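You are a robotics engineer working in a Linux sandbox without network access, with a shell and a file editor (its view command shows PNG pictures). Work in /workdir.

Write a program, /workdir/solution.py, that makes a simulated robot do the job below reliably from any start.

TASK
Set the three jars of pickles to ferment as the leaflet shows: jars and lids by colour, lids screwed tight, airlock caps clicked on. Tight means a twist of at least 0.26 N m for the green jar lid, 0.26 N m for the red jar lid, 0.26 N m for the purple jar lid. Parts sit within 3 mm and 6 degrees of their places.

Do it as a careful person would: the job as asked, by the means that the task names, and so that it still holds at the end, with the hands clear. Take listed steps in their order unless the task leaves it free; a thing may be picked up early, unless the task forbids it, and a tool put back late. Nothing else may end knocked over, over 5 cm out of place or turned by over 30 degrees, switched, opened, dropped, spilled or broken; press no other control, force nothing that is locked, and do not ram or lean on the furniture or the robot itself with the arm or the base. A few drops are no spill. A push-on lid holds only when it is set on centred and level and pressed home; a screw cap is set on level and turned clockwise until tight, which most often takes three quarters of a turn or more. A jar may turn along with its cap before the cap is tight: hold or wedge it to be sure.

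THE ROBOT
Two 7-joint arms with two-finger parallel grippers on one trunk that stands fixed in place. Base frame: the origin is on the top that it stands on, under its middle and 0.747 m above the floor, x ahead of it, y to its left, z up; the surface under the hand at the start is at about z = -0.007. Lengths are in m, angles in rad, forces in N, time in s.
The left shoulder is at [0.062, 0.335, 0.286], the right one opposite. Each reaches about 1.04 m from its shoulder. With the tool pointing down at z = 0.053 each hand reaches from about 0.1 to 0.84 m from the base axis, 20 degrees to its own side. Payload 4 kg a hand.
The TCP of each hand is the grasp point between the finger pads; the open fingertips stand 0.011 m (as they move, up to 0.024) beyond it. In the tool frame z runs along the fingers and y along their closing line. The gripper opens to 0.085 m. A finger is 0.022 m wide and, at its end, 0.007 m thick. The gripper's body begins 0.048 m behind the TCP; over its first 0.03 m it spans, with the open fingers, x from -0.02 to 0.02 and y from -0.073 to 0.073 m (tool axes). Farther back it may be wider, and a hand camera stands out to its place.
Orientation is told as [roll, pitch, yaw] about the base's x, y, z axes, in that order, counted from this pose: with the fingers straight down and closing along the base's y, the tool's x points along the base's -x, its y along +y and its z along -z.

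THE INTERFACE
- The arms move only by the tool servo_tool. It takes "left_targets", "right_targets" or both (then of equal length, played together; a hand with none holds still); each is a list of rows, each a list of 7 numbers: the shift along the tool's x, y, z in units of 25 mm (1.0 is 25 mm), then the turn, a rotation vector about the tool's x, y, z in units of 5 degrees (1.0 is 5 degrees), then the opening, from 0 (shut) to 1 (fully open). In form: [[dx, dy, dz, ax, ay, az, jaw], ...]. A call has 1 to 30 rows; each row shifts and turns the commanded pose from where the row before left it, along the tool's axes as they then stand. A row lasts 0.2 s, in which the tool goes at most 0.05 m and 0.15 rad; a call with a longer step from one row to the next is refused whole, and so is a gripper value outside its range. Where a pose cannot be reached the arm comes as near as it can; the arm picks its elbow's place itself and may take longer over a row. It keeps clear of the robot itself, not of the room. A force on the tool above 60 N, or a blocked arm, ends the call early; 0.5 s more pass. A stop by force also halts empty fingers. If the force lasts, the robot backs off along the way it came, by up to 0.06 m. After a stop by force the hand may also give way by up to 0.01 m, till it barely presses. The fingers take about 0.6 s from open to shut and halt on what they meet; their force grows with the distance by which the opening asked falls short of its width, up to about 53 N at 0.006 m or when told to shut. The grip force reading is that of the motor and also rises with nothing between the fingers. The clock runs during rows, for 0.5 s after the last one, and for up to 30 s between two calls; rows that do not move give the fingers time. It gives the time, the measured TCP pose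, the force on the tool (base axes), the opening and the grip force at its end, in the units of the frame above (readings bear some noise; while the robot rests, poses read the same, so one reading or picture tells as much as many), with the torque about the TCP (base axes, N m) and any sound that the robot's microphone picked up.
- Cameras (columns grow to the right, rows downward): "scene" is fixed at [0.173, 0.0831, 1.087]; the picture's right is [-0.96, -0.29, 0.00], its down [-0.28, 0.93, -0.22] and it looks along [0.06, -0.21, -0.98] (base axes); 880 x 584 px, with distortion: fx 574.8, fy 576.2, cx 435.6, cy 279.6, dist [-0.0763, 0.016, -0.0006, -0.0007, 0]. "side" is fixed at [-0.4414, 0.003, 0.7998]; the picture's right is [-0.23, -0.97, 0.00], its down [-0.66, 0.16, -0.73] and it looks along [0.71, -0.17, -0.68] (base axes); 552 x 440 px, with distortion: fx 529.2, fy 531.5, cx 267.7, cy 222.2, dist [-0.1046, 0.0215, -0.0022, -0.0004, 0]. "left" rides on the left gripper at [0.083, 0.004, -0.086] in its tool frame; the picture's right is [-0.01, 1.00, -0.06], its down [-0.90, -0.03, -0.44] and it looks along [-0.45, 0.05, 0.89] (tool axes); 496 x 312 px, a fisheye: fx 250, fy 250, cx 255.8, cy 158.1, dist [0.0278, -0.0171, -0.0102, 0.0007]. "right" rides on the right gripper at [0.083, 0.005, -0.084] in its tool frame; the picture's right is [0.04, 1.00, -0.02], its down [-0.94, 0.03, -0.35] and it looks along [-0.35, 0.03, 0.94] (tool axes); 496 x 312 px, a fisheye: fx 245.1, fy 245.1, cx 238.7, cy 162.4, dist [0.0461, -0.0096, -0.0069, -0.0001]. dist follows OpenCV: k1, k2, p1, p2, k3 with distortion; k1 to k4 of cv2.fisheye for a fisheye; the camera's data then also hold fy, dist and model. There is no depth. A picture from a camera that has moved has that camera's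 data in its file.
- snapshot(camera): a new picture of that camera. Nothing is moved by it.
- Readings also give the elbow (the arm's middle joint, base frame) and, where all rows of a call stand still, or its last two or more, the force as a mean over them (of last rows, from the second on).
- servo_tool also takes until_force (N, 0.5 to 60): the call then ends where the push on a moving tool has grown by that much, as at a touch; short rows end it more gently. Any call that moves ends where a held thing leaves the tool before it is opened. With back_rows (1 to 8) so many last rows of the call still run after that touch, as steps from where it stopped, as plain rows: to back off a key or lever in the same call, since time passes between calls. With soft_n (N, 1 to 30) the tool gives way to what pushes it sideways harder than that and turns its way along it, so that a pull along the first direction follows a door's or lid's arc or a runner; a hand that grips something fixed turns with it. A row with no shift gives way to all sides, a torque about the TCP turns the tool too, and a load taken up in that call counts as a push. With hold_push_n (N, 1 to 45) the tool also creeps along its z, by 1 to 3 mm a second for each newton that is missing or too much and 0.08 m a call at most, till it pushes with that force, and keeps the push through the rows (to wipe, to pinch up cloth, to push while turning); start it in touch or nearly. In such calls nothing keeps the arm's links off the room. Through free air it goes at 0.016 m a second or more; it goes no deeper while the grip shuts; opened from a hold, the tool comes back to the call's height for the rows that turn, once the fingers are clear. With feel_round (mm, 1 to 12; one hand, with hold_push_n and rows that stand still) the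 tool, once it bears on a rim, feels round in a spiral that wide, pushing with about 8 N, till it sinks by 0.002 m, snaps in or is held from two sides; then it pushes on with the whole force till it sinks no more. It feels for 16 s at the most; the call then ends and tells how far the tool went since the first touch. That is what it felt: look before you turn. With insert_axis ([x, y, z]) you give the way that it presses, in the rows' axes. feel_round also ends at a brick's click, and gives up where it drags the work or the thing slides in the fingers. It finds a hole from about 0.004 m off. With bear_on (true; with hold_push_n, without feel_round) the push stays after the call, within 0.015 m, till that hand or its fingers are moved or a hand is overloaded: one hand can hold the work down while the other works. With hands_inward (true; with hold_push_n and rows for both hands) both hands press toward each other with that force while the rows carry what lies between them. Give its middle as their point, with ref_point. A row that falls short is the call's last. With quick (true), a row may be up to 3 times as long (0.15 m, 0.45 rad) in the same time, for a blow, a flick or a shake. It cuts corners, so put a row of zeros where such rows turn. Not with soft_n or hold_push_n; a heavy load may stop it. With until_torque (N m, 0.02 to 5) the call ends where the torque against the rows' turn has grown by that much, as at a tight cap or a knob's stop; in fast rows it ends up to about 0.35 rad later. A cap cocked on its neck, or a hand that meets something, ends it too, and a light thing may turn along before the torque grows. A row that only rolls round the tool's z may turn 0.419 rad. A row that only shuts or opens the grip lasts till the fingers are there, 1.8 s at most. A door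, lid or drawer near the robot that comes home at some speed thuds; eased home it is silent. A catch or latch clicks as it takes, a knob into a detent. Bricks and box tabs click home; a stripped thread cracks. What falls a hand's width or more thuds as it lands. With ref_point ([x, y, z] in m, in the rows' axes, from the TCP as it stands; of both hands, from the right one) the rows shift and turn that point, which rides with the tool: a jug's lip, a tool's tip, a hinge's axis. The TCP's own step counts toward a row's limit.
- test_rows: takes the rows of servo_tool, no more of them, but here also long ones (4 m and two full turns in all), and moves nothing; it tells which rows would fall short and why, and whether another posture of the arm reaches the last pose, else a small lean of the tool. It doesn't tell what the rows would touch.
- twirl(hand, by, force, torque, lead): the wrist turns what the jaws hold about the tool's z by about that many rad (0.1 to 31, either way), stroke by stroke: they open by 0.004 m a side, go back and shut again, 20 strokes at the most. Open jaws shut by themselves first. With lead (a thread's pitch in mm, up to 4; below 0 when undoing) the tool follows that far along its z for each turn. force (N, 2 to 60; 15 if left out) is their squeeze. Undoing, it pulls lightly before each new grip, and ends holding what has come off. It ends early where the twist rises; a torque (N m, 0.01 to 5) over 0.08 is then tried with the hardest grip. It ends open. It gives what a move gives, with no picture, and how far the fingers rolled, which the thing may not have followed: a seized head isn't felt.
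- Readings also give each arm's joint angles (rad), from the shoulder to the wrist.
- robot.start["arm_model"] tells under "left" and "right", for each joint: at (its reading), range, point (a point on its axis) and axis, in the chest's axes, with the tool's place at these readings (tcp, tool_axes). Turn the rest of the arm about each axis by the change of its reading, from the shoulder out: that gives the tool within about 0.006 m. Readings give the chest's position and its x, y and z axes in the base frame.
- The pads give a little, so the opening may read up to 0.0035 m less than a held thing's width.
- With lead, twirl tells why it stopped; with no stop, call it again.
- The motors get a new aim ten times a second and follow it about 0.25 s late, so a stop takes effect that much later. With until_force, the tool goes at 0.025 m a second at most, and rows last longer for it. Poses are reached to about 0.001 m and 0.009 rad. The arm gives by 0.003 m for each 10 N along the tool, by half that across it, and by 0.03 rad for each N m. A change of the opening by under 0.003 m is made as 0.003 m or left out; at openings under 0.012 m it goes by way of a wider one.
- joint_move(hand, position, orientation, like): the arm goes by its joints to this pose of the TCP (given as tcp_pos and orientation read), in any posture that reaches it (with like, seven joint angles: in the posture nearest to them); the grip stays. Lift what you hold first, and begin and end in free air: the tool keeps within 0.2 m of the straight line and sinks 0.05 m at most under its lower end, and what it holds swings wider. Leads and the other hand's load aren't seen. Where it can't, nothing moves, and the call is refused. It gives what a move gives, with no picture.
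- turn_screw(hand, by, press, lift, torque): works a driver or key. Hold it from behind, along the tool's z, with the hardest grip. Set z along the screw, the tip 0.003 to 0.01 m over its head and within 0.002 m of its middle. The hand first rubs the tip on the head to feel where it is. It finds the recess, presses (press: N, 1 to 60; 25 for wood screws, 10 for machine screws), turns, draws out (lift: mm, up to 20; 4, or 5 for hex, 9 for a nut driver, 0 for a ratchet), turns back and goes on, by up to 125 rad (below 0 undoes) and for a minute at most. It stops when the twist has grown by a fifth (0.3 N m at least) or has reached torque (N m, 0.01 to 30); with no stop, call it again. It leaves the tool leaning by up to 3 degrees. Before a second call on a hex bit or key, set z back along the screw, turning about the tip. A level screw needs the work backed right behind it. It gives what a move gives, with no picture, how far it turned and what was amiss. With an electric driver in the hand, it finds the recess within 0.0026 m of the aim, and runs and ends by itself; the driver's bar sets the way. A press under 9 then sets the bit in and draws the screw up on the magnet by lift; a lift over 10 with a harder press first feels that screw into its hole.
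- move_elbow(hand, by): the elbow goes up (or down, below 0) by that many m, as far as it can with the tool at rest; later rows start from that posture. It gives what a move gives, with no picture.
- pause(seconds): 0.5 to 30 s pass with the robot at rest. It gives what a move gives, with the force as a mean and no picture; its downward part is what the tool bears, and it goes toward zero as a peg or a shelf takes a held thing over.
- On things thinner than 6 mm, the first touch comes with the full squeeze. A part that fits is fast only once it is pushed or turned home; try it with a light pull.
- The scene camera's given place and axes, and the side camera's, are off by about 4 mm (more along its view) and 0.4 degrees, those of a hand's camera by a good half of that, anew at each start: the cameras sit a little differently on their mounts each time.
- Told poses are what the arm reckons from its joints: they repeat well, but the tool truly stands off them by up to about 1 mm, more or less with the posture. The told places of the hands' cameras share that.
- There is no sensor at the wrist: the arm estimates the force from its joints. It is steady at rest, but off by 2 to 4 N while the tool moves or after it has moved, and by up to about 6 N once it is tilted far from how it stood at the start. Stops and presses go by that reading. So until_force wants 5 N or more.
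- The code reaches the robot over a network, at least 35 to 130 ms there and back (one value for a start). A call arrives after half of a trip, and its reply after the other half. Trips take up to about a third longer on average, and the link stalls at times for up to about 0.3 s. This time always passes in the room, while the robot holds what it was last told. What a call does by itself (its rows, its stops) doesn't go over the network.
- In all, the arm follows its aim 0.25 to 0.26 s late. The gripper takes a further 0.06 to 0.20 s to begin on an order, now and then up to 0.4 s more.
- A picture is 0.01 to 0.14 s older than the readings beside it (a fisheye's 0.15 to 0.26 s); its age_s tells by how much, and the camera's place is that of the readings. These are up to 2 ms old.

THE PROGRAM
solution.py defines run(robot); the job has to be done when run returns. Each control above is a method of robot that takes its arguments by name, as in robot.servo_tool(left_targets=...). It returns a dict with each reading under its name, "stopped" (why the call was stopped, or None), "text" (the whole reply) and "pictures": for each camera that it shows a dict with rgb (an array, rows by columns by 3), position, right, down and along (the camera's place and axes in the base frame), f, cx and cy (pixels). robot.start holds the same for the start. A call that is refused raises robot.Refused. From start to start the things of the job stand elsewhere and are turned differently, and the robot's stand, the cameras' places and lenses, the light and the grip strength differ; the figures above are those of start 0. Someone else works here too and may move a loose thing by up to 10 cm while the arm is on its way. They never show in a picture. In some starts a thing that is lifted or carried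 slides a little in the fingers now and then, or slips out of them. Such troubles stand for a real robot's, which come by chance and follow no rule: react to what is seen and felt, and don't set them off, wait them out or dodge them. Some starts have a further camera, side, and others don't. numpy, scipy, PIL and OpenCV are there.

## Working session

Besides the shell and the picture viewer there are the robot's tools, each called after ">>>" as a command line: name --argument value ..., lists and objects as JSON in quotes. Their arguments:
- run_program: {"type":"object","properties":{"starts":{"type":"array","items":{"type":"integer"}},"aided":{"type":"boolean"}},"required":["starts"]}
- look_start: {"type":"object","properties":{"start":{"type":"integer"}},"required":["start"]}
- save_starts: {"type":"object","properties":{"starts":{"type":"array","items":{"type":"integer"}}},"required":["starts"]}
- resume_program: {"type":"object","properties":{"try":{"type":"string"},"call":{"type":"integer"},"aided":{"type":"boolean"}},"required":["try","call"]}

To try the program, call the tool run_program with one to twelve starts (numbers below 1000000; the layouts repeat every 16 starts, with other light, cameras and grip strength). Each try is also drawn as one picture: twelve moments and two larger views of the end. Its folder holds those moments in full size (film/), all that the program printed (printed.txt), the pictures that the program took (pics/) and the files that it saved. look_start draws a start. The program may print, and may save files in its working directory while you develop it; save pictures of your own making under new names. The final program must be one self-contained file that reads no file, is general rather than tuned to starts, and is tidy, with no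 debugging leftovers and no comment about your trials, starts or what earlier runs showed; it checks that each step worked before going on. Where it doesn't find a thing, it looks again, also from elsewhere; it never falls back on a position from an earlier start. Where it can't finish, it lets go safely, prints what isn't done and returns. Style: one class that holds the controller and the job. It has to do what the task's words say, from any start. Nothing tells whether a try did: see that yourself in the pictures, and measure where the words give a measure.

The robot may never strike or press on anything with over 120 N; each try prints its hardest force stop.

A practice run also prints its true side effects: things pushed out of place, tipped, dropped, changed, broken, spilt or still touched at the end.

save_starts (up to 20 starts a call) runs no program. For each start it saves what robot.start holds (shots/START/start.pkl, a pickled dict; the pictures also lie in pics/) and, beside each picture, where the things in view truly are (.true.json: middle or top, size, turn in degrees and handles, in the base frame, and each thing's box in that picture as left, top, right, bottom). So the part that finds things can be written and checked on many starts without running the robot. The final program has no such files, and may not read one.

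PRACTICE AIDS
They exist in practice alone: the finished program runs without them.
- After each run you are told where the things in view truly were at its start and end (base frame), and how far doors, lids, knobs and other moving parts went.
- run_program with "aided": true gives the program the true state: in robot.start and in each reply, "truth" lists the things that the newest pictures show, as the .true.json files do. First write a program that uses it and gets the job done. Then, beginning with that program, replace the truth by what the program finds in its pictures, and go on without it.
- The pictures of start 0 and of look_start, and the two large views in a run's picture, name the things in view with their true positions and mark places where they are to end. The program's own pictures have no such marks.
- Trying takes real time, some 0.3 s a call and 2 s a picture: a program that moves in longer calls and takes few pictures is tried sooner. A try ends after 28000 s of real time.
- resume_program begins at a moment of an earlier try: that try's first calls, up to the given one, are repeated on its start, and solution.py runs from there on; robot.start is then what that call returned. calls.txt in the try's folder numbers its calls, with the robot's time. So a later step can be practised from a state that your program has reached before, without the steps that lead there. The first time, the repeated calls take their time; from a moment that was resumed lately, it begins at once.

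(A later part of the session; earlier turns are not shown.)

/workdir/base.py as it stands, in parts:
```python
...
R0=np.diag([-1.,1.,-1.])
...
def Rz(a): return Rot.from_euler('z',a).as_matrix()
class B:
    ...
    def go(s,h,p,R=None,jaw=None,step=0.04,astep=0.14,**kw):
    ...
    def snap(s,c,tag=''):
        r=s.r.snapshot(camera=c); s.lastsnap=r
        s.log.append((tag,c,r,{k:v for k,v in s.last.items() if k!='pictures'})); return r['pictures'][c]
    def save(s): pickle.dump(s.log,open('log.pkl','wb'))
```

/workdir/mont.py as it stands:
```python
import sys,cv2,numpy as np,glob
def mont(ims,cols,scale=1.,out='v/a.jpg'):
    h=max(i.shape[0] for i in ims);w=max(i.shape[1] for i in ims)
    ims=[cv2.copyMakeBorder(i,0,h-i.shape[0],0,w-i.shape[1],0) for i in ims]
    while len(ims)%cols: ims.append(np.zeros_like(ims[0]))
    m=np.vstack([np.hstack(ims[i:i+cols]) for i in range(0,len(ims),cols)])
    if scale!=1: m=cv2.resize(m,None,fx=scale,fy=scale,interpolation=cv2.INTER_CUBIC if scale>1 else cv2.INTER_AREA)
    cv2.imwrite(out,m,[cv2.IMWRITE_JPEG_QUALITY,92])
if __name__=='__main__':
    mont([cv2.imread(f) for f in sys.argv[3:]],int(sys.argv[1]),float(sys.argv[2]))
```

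View /workdir/v/a.jpg

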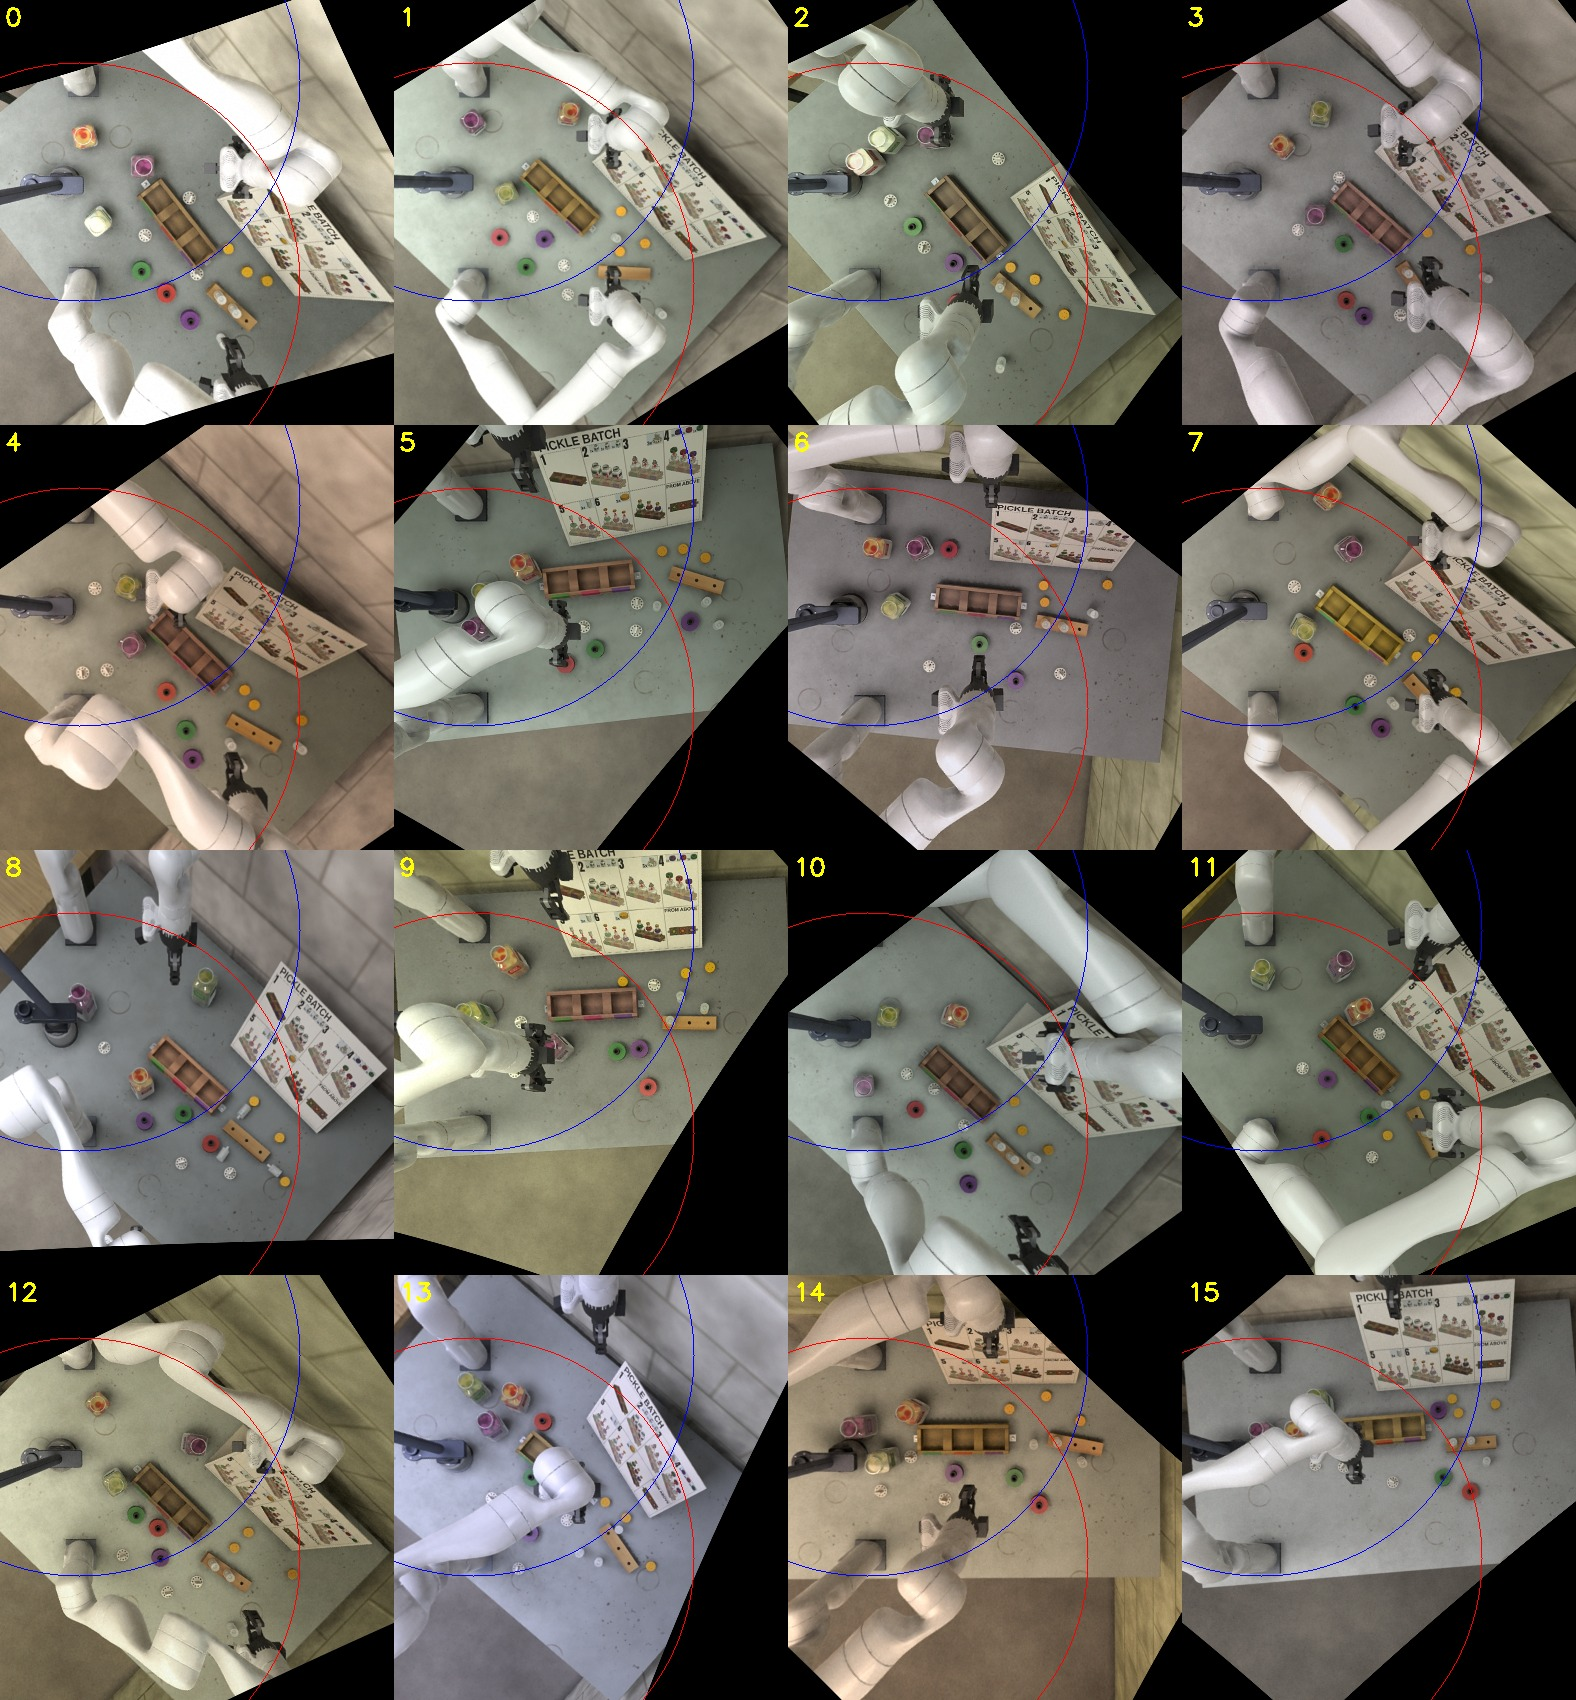

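```bash
cd /workdir; cat > e2.py <<'E'
def RR(yaw,pitch=0): return Rz(np.radians(yaw))@Rot.from_euler('y',np.radians(-pitch)).as_matrix()@R0
def run(robot):
    b=B(robot); h='right'
    b.go('left',[0.28,0.33,0.33])
    # crate
    for p,y in (((.38,-.136,.2),38),((.38,-.136,.1),38),((.33,-.07,.06),38),((.43,-.2,.06),38),((.38,-.136,.1),-52),((.43,-.2,.1),-100)):
        b.go(h,p,RR(y)); b.snap(h,'crate')
    b.go(h,(.38,-.136,.12),RR(38,30)); b.snap(h,'crate')
    b.go(h,(.39,-.126,.085),RR(38,45)); b.snap(h,'crate')
    # jar
    b.go(h,(.33,-.05,.17),RR(38))
    for p,y,t in (((.253,.053,.16),38,0),((.26,.08,.135),90,0),((.23,.10,.14),135,20),((.23,.11,.14),110,42)):
        b.go(h,p,RR(y,t)); b.snap(h,'jar')
    b.go(h,(.35,.1,.14),RR(135,45));b.go(h,(.30,.12,.075),RR(135,45)); b.snap(h,'jar')
    b.go(h,(.35,.1,.16),RR(90,0))
    b.go(h,(.333,-.33,.16),RR(0,0))
    for tag,c,ys in (('lid',(.333,-.362),(0,-90)),('press',(.266,-.176),(-60,30)),('air',(.511,-.508),(90,0)),('cap',(.665,-.325),(0,90))):
        zt={'air':.085}.get(tag,.055)
        b.go(h,(*c,.13),RR(ys[0]))
        for y in ys:
            b.go(h,(*c,zt),RR(y)); b.snap(h,tag)
        y={'lid':60,'press':60,'air':60,'cap':90}[tag]
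        d=np.array([np.cos(np.radians(y)),np.sin(np.radians(y))])
        b.go(h,(*c,.13),RR(y,45))
        b.go(h,(*(c+d*.03),zt),RR(y,45)); b.snap(h,tag)
        b.go(h,(*c,.13),RR(y,45))
    # show the parts to the left camera
    b.go(h,(.45,-.3,.2),RR(0))
    b.go('left',[0.33,0.02,0.26],RR(-60,65))
    cp=b.snap('left','x')
    look=np.array(cp['position'])+np.array(cp['along'])*.13
    print(look)
    for tag,c,z,o in (('lid',(.333,-.362),.022,.95),('air',(.511,-.508),.05,.6),('cap',(.6,-.295),.021,.65)):
        b.go(h,(*c,.13),RR(0),jaw=o); b.go(h,(*c,z),RR(0),step=.02); 
        b.last=robot.servo_tool(right_targets=[[0]*6+[0]]); b.jaw[h]=0; print(b.last['right_grip_width'],b.last['right_grip_force'],b.last['right_wrist_force'])
        b.go(h,(*c,.15),RR(0)); b.snap(h,tag+'held')
        b.go(h,look+[.04,-.09,.04],RR(120)); b.snap('left',tag+'side')
        b.go(h,look+[.01,-.02,.0],RR(120,20)); b.snap('left',tag+'side')
        b.go(h,look+[.04,-.09,.04],RR(120))
        b.go(h,(*c,.13),RR(0));b.go(h,(*c,z+.0005),RR(0),step=.02); b.go(h,(*c,z),RR(0),jaw=o);b.go(h,(*c,.13),RR(0))
    b.save()
E
cat base.py e2.py > solution.py
```

```text
(no output)
```

>>> run_program --starts '[0]' --aided true

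```text
start 0: the program ran to its end; ended at 161 s after 112 calls; force stops 0; side effects: none; picture: runs/006_start0/film.png
truly, at the start (base frame, m): cucumber pickle jar middle [0.113, -0.121, 0.049], turned 129.0 degrees; pickle press middle [0.412, -0.052, 0.007], turned -110.0 degrees; airlock middle [0.5, -0.365, 0.028], turned -67.0 degrees; pepper pickle jar middle [0.072, 0.146, 0.049], turned 14.0 degrees; pickle press middle [0.266, -0.176, 0.007], turned -33.0 degrees; airlock middle [0.547, -0.408, 0.028], turned 99.0 degrees; cabbage pickle jar middle [0.253, 0.053, 0.049], turned -90.0 degrees; pickle press middle [0.436, -0.303, 0.007], turned -44.0 degrees; airlock middle [0.511, -0.508, 0.021], turned 173.0 degrees; green jar lid middle [0.252, -0.29, 0.008], turned 140.0 degrees; airlock cap middle [0.539, -0.219, -0.001], turned -54.0 degrees; red jar lid middle [0.333, -0.362, 0.008], turned -57.0 degrees; airlock cap middle [0.6, -0.295, -0.001], turned 142.0 degrees; purple jar lid middle [0.411, -0.451, 0.008], turned 48.0 degrees; airlock cap middle [0.665, -0.325, -0.001], turned -158.0 degrees; airlock stand middle [0.547, -0.408, 0.003], turned -43.0 degrees
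truly, at the end (base frame, m): cucumber pickle jar middle [0.113, -0.121, 0.049], turned 129.0 degrees; pickle press middle [0.412, -0.052, 0.007], turned -110.0 degrees; airlock middle [0.5, -0.365, 0.028], turned -67.0 degrees; pepper pickle jar middle [0.072, 0.146, 0.049], turned 14.0 degrees; pickle press middle [0.266, -0.176, 0.007], turned -33.0 degrees; airlock middle [0.547, -0.408, 0.028], turned 99.0 degrees; cabbage pickle jar middle [0.246, 0.063, 0.049], turned -98.0 degrees; pickle press middle [0.436, -0.303, 0.007], turned -44.0 degrees; airlock middle [0.512, -0.508, 0.021], turned 172.0 degrees; green jar lid middle [0.252, -0.29, 0.008], turned 140.0 degrees; airlock cap middle [0.539, -0.219, -0.001], turned -54.0 degrees; red jar lid middle [0.333, -0.363, 0.008], turned -57.0 degrees; airlock cap middle [0.6, -0.294, -0.001], turned 142.0 degrees; purple jar lid middle [0.411, -0.451, 0.008], turned 48.0 degrees; airlock cap middle [0.665, -0.325, -0.001], turned -158.0 degrees; pickle batch leaflet middle [0.703, -0.158, 0.122], turned -51.0 degrees

go right [ 0.333 -0.362  0.022] err [ 0.7  0.1 -0.5] [-0.  -0.2 -0.2] F [0.8, -0.8, -0.9] w 0.0813 None t 113.6
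go right [ 0.333 -0.362  0.13 ] err [-0.4  0.5  0.9] [-0.1 -0.3 -0.2] F [1.2, 0.0, -1.1] w 0.0813 None t 114.8
go right [ 0.511 -0.508  0.13 ] err [ 0.8  0.4 -0.8] [-0.1  0.5  0.3] F [1.1, 0.3, -2.0] w 0.0512 None t 117.4
go right [ 0.511 -0.508  0.05 ] err [ 0.1  0.9 -0.4] [ 0.3 -0.2 -0.2] F [0.1, 0.0, 0.4] w 0.0512 None t 118.8
0.0285 52.6 [0.4, 0.2, 0.8]
go right [ 0.511 -0.508  0.15 ] err [ 1.2 -0.5 -1.1] [0.1 0.1 0.4] F [1.9, -1.7, -1.0] w 0.0285 None t 122.5
go right [0.3603 0.0325 0.283 ] err [ 1.   1.6 -2.1] [-0.5 -0.2 -0. ] F [-0.6, -1.0, -1.7] w 0.0285 None t 126.2
go right [0.3303 0.1025 0.243 ] err [ 1.  -0.4  0.9] [ 0.5  0.2 -0.1] F [1.8, -2.9, -1.8] w 0.0285 None t 127.5
go right [0.3603 0.0325 0.283 ] err [-1.6  0.9 -0.4] [-0.3 -0.  -0. ] F [0.6, -0.4, -1.7] w 0.0285 None t 128.9
go right [ 0.511 -0.508  0.13 ] err [-0.4 -1.2 -0.7] [ 0.   0.1 -0.2] F [-0.3, 1.5, -1.4] w 0.0285 None t 132.5
go right [ 0.511  -0.508   0.0505] err [-0.5  0.2  0.7] [ 0.   0.  -0.1] F [1.5, 0.3, -1.0] w 0.0285 None t 134.6
go right [ 0.511 -0.508  0.05 ] err [0.6 0.5 0.2] [0.  0.  0.4] F [1.0, -0.4, -0.4] w 0.0509 None t 136.0
go right [ 0.511 -0.508  0.13 ] err [0.1 0.  0.7] [-0.  -0.1 -0.1] F [0.8, -0.3, -2.9] w 0.0509 None t 137.1
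go right [ 0.6   -0.295  0.13 ] err [-0.6 -1.8  0.5] [ 0.   0.  -0.2] F [-0.6, -1.0, -0.3] w 0.056 None t 139.7
go right [ 0.6   -0.295  0.021] err [-0.9  0.1 -0.9] [0.1 0.2 0.4] F [0.6, -0.6, -0.1] w 0.056 None t 141.7
0.0344 53.0 [0.9, -0.3, -0.4]
go right [ 0.6   -0.295  0.15 ] err [-0.6  0.1 -0.4] [ 0.   0.  -0.1] F [0.9, -1.5, -2.3] w 0.0344 None t 145.0
go right [0.3603 0.0325 0.283 ] err [-0.1 -0.7 -0.4] [ 0.1 -0.2 -0. ] F [1.4, -1.8, -1.2] w 0.0344 None t 148.8
go right [0.3303 0.1025 0.243 ] err [ 1.1 -0.2  0.7] [ 0.2  0.2 -0.2] F [2.2, -4.9, -0.5] w 0.0344 None t 150.2
go right [0.3603 0.0325 0.283 ] err [-0.7  0.9 -0.1] [-0.2 -0.1  0.2] F [-0.2, -0.7, 0.5] w 0.0344 None t 151.7
go right [ 0.6   -0.295  0.13 ] err [-0.6 -0.3  0.2] [ 0.  -0.1  0.2] F [0.4, 0.5, 0.0] w 0.0344 None t 156.1
go right [ 0.6    -0.295   0.0215] err [ 0.  -0.4  0.5] [ 0.1  0.1 -0.3] F [-0.5, -1.0, 0.2] w 0.0344 None t 157.9
go right [ 0.6   -0.295  0.021] err [-0.3  0.6  0. ] [0.1 0.1 0.2] F [0.2, -0.5, 1.3] w 0.0552 None t 159.2
go right [ 0.6   -0.295  0.13 ] err [ 0.4 -0.1  0.5] [0.  0.  0.1] F [0.6, -2.2, -1.5] w 0.0552 None t 160.5
```

```bash
cd /workdir; head -40 runs/006_start0/printed.txt | cut -c1-140 | sed -n '12,20p'; F=($(ls runs/006_start0/pics/*.png | grep -v 000_)); echo ${#F[@]}; python3 mont.py 3 1.25 ${F[@]:0:12}; cp v/a.jpg v/b.jpg;  python3 mont.py 3 1.25 ${F[@]:12:10}; cp v/a.jpg v/c.jpg; python3 mont.py 3 1.25 ${F[@]:23:9}
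```

```text
go right [0.26  0.08  0.135] err [ 0.4 -0.2 -0.1] [ 0.1  0.3 -0.1] F [0.2, -1.9, -1.1] w 0.0851 None t 28.1
go right [0.23 0.1  0.14] err [0.1 0.7 0.4] [ 0.1 -0.4 -0. ] F [1.2, -2.9, -0.9] w 0.0851 None t 30.3
go right [0.23 0.11 0.14] err [-1.1 -0.2 -0.5] [-0.3  0.4 -0.4] F [0.2, -2.7, -0.5] w 0.0851 None t 32.0
go right [0.35 0.1  0.14] err [1.2 0.7 0.4] [0.1 0.  0.3] F [-0.8, -2.2, -1.5] w 0.0851 None t 33.5
go right [0.3   0.12  0.075] err [-0.9  2.3 11.3] [-0.1  0.9  0.2] F [0.0, -2.4, 22.2] w 0.0864 None t 34.7
go right [0.35 0.1  0.16] err [ -1.3  -3.  -10.4] [ 0.2 -1.2 -0.4] F [0.7, -0.7, -1.2] w 0.0851 None t 37.1
go right [ 0.333 -0.33   0.16 ] err [1.4 0.7 0.7] [-0.   0.3  0.2] F [0.0, 0.0, -0.2] w 0.0851 None t 40.8
go right [ 0.333 -0.362  0.13 ] err [ 0.   0.  -0.5] [ 0.   0.  -0.1] F [1.0, -0.1, -0.3] w 0.0851 None t 41.9
go right [ 0.333 -0.362  0.055] err [0.3 0.1 0.4] [-0.1  0.2  0. ] F [1.0, -2.0, 0.1] w 0.0851 None t 42.9
35
```

View /workdir/v/b.jpg

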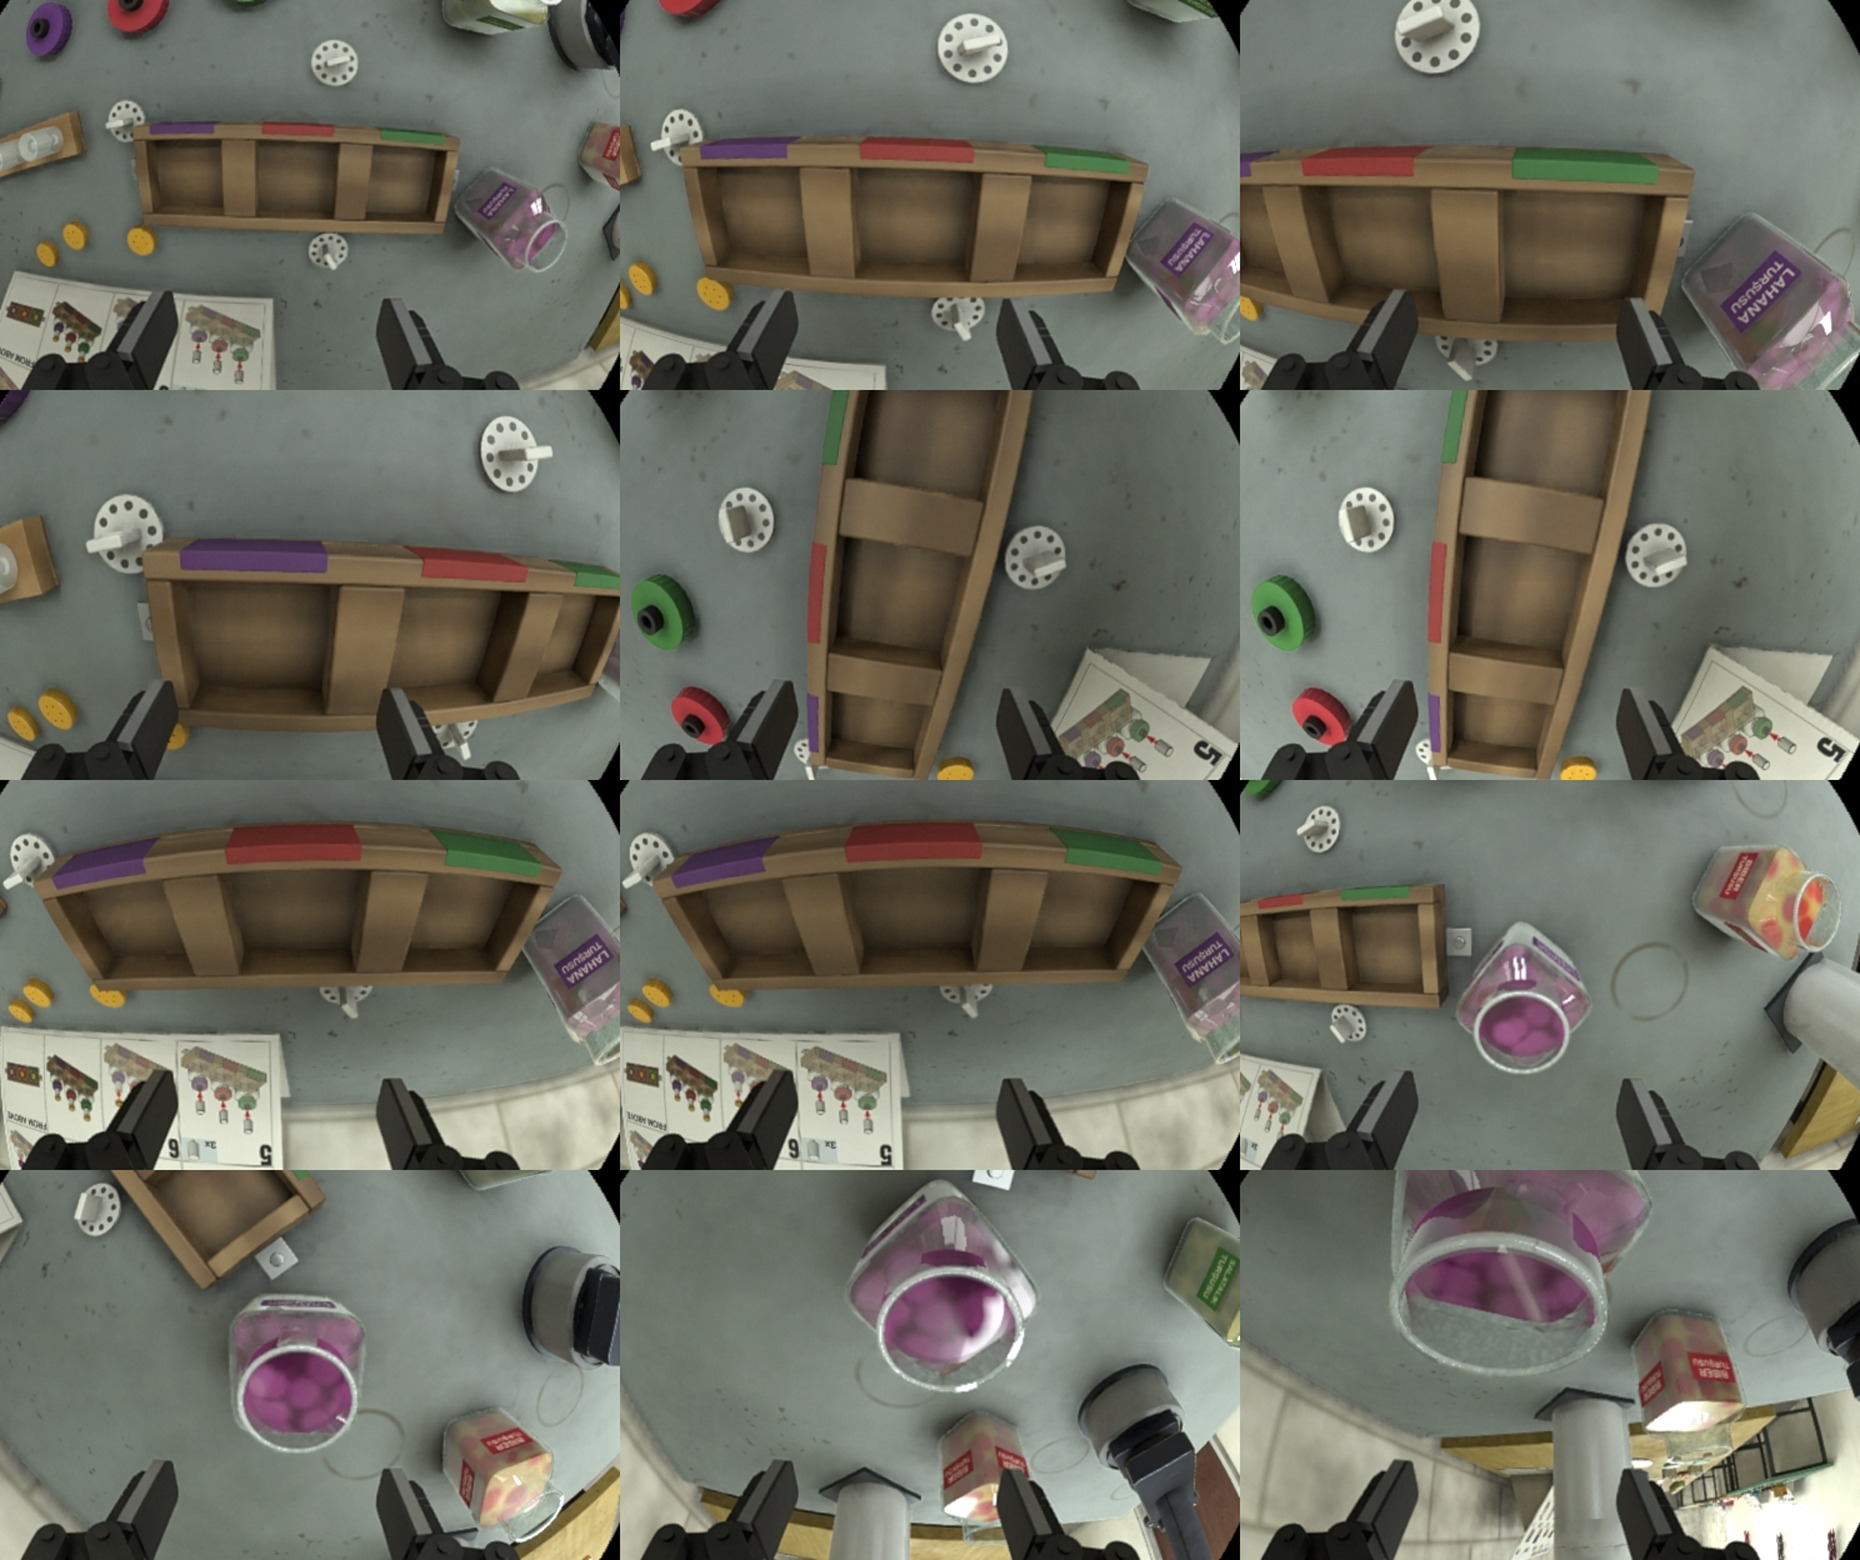

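View /workdir/v/c.jpg

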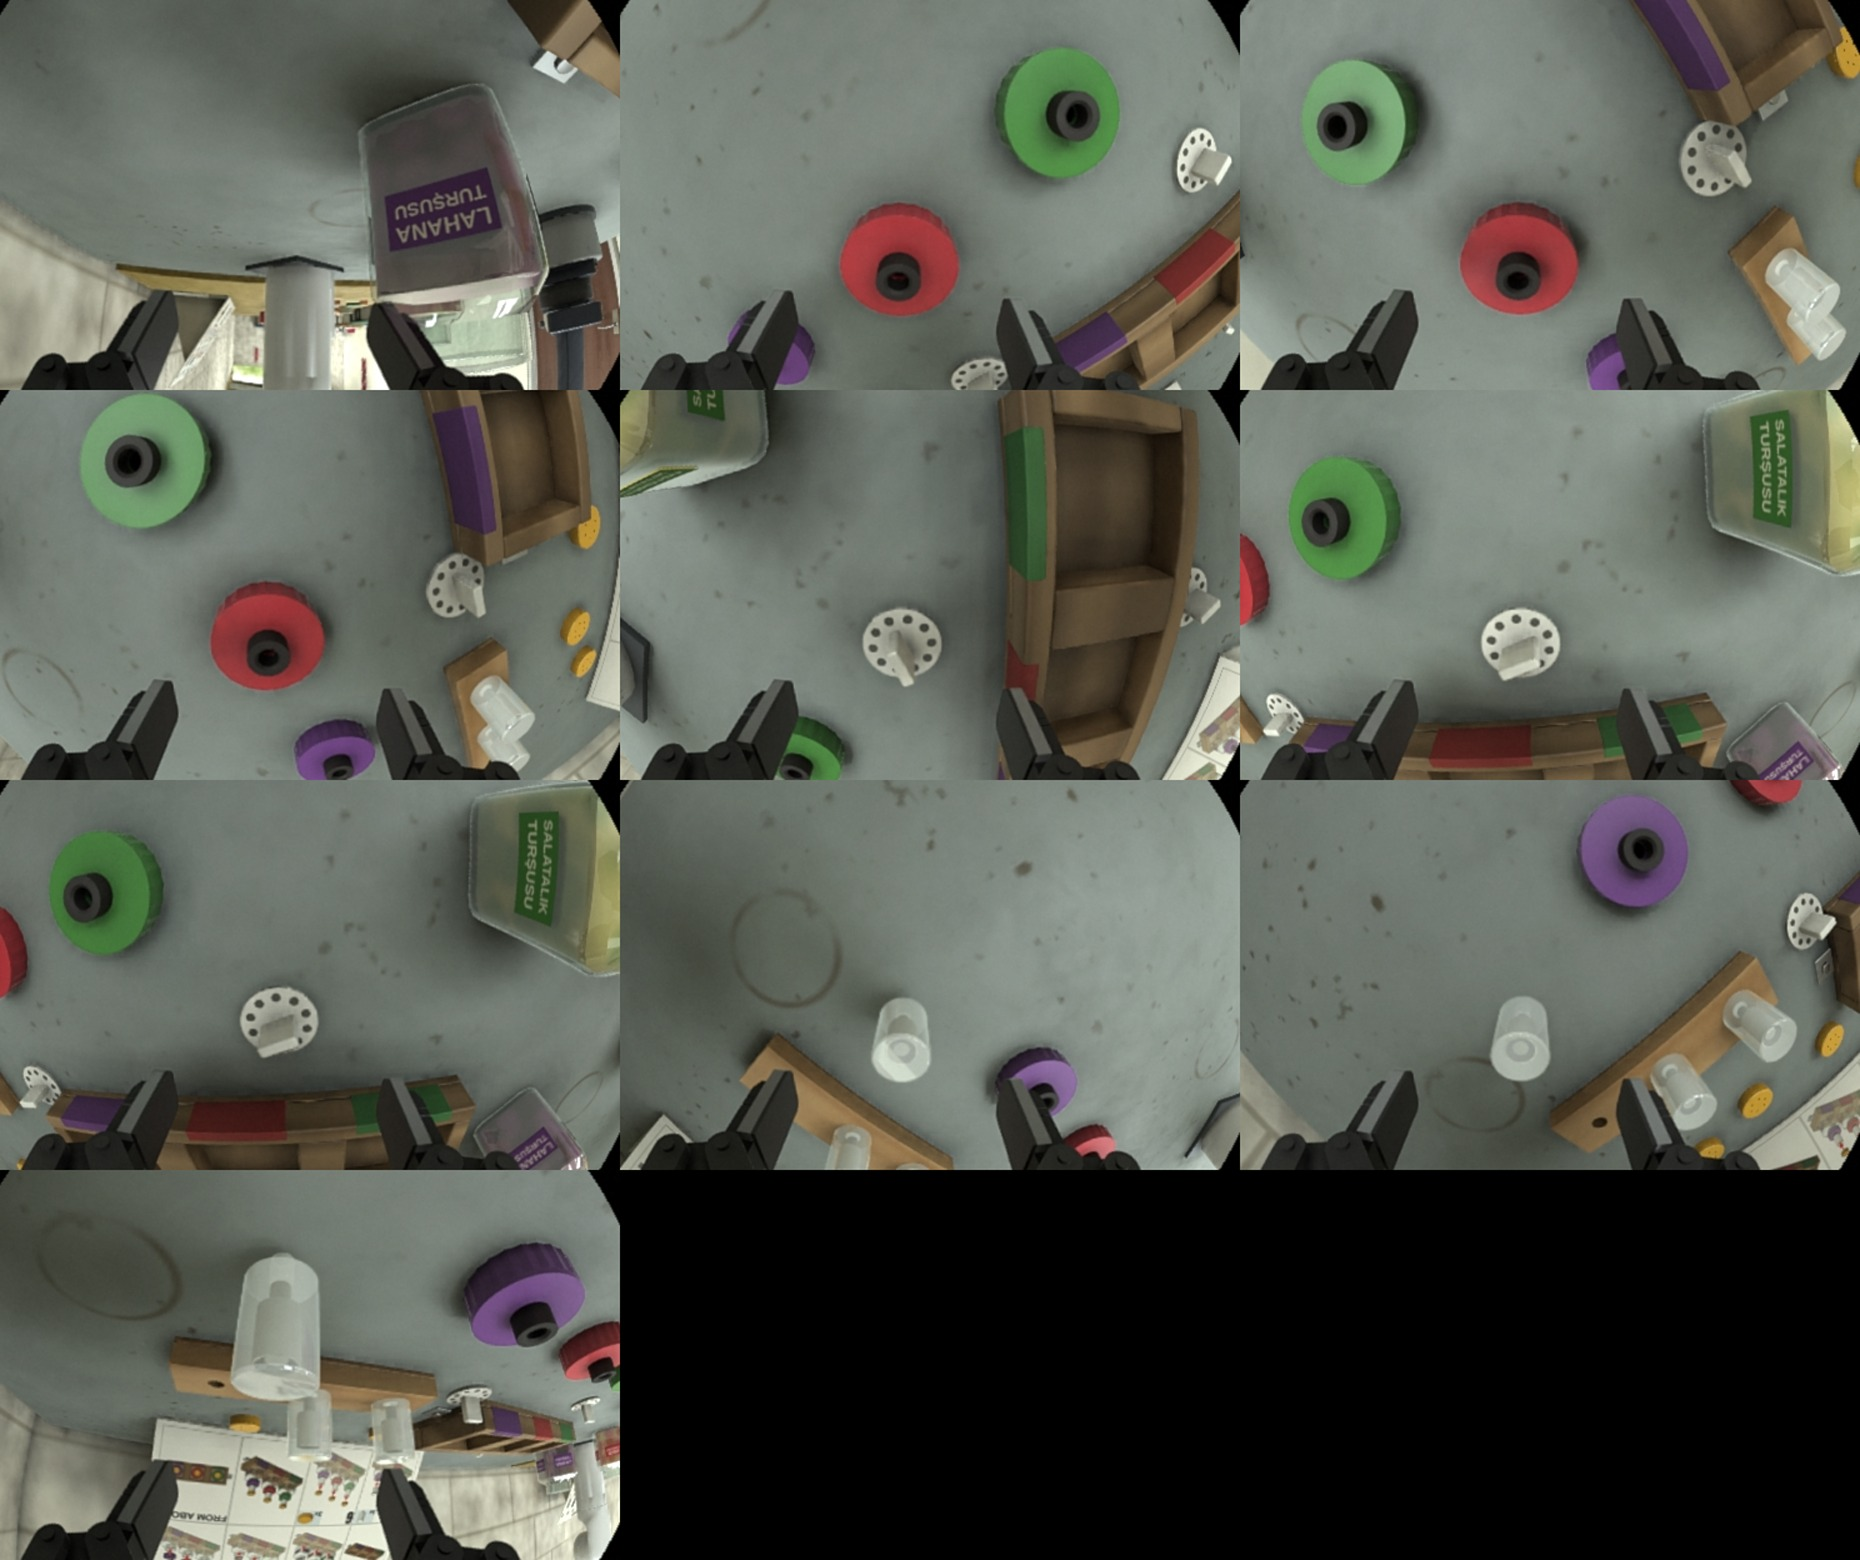

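View /workdir/v/a.jpg

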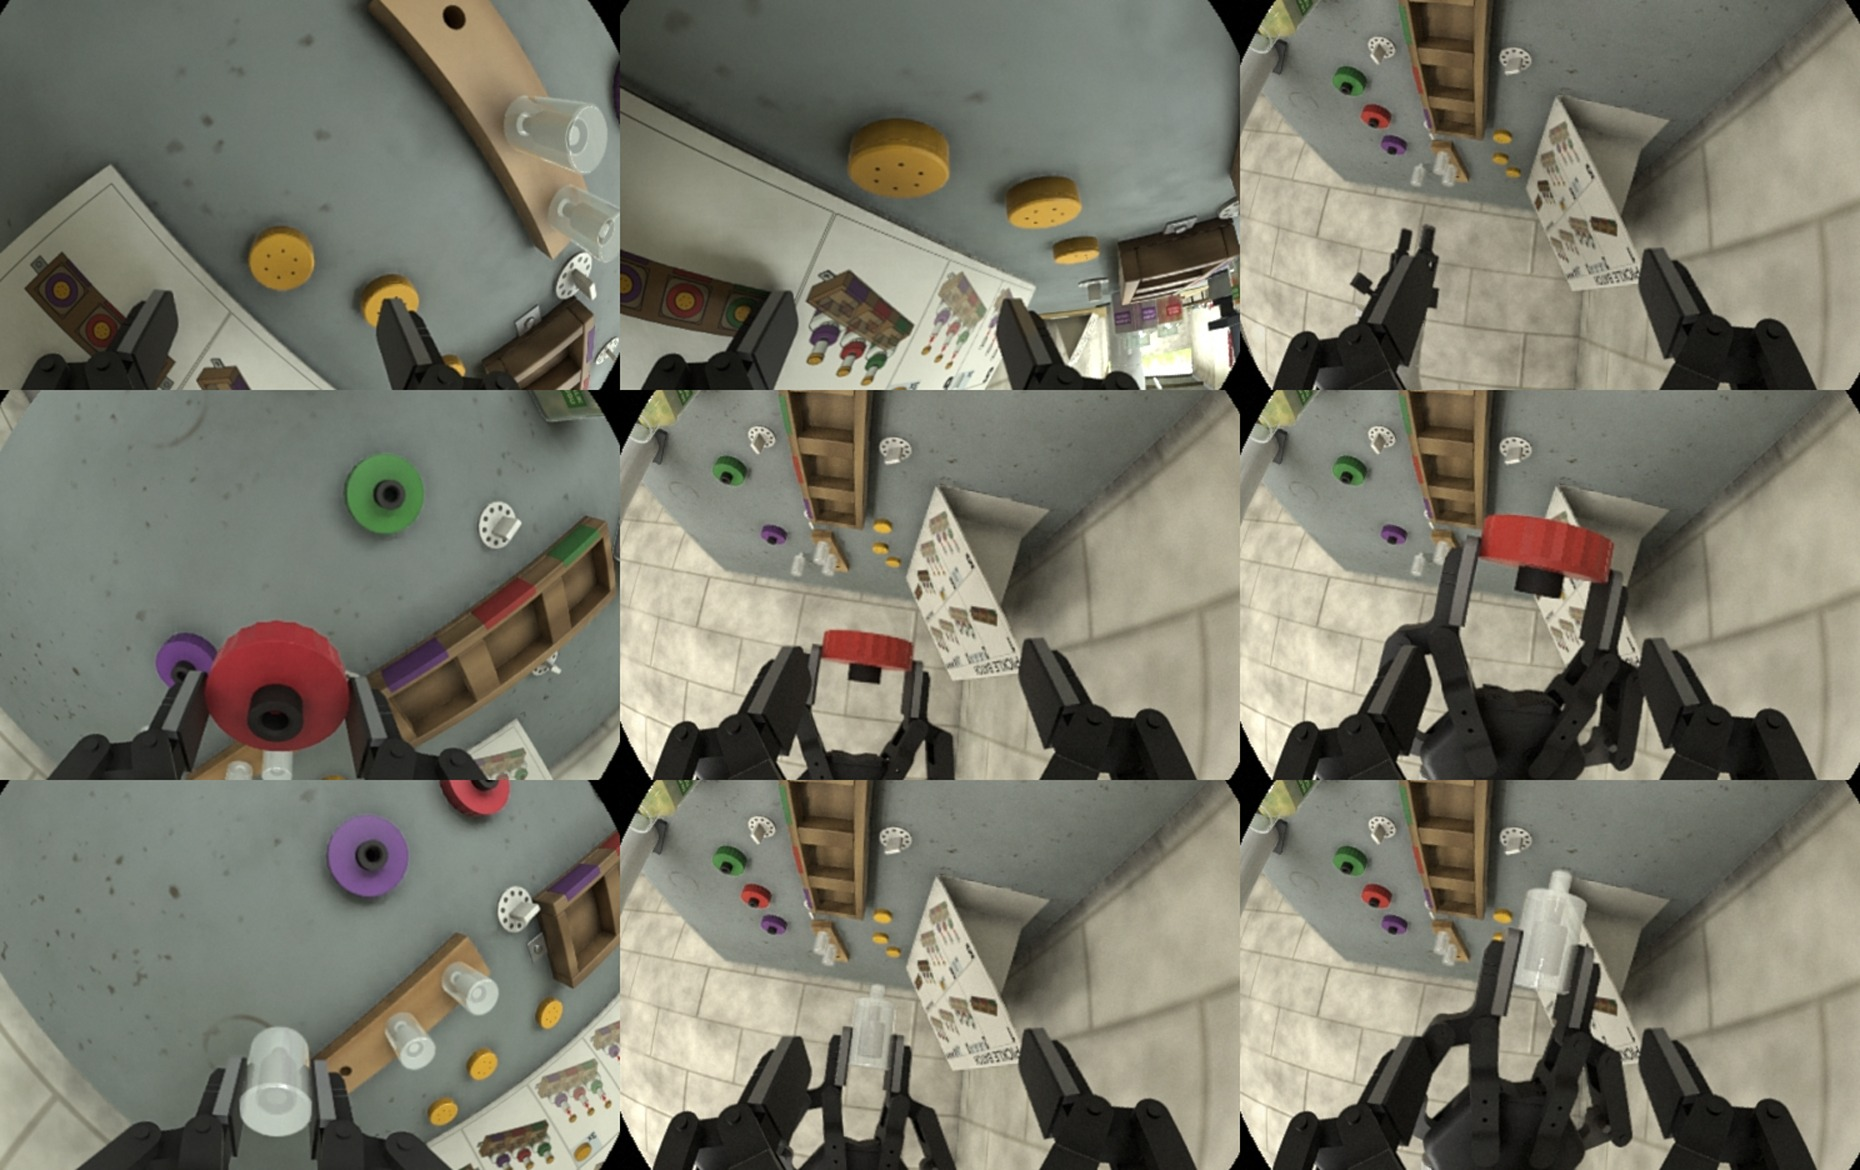

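```bash
cd /workdir; cut -c1-200 runs/006_start0/printed.txt | sed -n '6,10p;22,32p'; sed -n 10,13p runs/006_start0/calls.txt | cut -c1-300
```

```text
go right [ 0.38  -0.136  0.1  ] err [ 2.6 -6.6 -3.7] [-0.2 -0.4  8.1] F [1.2, -1.4, -0.4] w 0.0851 None t 15.0
go right [ 0.43 -0.2   0.1 ] err [-46.8  56.3  -3.8] [-0.1 -0.2 55.6] F [1.0, -1.6, 0.6] w 0.0851 None t 16.0
go right [ 0.38  -0.136  0.12 ] err [ 1.5  0.2 -0.7] [ 0.   1.5 -3.8] F [0.2, 1.0, -2.5] w 0.0851 None t 19.3
go right [ 0.39  -0.126  0.085] err [-7.3 -9.3 34.5] [-8.8 13.7 -3.7] F [-0.6, 1.2, -2.3] w 0.0851 None t 20.2
go right [ 0.33 -0.05  0.17] err [-0.7  0.4  0.6] [-0.5 -0.2  0.3] F [1.7, -1.9, -2.0] w 0.0851 None t 21.8
go right [ 0.333 -0.362  0.13 ] err [  1.2   0.  -66.3] [  14.    51.2 -124.3] F [1.6, 0.9, -1.8] w 0.0851 None t 47.6
go right [ 0.348 -0.336  0.055] err [-14.6 -26.6   8.9] [  13.8   51.2 -123.8] F [0.3, 0.3, -1.9] w 0.0851 None t 49.2
go right [ 0.333 -0.362  0.13 ] err [  1.2  -0.3 -66.1] [  13.7   51.2 -123.3] F [-0.2, -1.4, -0.1] w 0.0851 None t 50.5
go right [ 0.266 -0.176  0.13 ] err [-0.8  0.1 -0.5] [-0.2 -0.1  0.1] F [0.8, -1.5, -0.5] w 0.0851 None t 52.5
go right [ 0.266 -0.176  0.055] err [-0.4 -0.6 -0.1] [-0.1  0.1  0.1] F [0.0, -0.9, 0.9] w 0.0851 None t 53.5
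go right [ 0.266 -0.176  0.055] err [0.4 0.7 0.3] [ 0.2  0.1 -0.3] F [1.5, -2.0, -0.9] w 0.0851 None t 56.6
go right [ 0.266 -0.176  0.13 ] err [  0.7   0.8 -69.2] [-29.4  29.6 -26.4] F [0.5, -0.2, -1.8] w 0.0851 None t 57.6
go right [ 0.281 -0.15   0.055] err [-14.4 -25.    6. ] [-29.4  29.6 -26.4] F [0.5, -0.2, -1.9] w 0.0851 None t 58.4
go right [ 0.266 -0.176  0.13 ] err [  0.6   1.  -69. ] [-29.4  29.6 -26.4] F [0.5, -0.2, -1.8] w 0.0851 None t 59.3
go right [ 0.511 -0.508  0.13 ] err [ 0.6  1.2 -0.5] [0.2 0.2 0.2] F [1.1, -0.3, -1.3] w 0.0851 None t 62.9
go right [ 0.511 -0.508  0.085] err [ 0.5 -0.4  0.2] [-0.2 -0.   0.1] F [0.5, -0.4, 0.6] w 0.0851 None t 63.9
10 15.0 s servo_tool
11 15.2 s snapshot
12 16.0 s servo_tool
13 16.1 s snapshot
```

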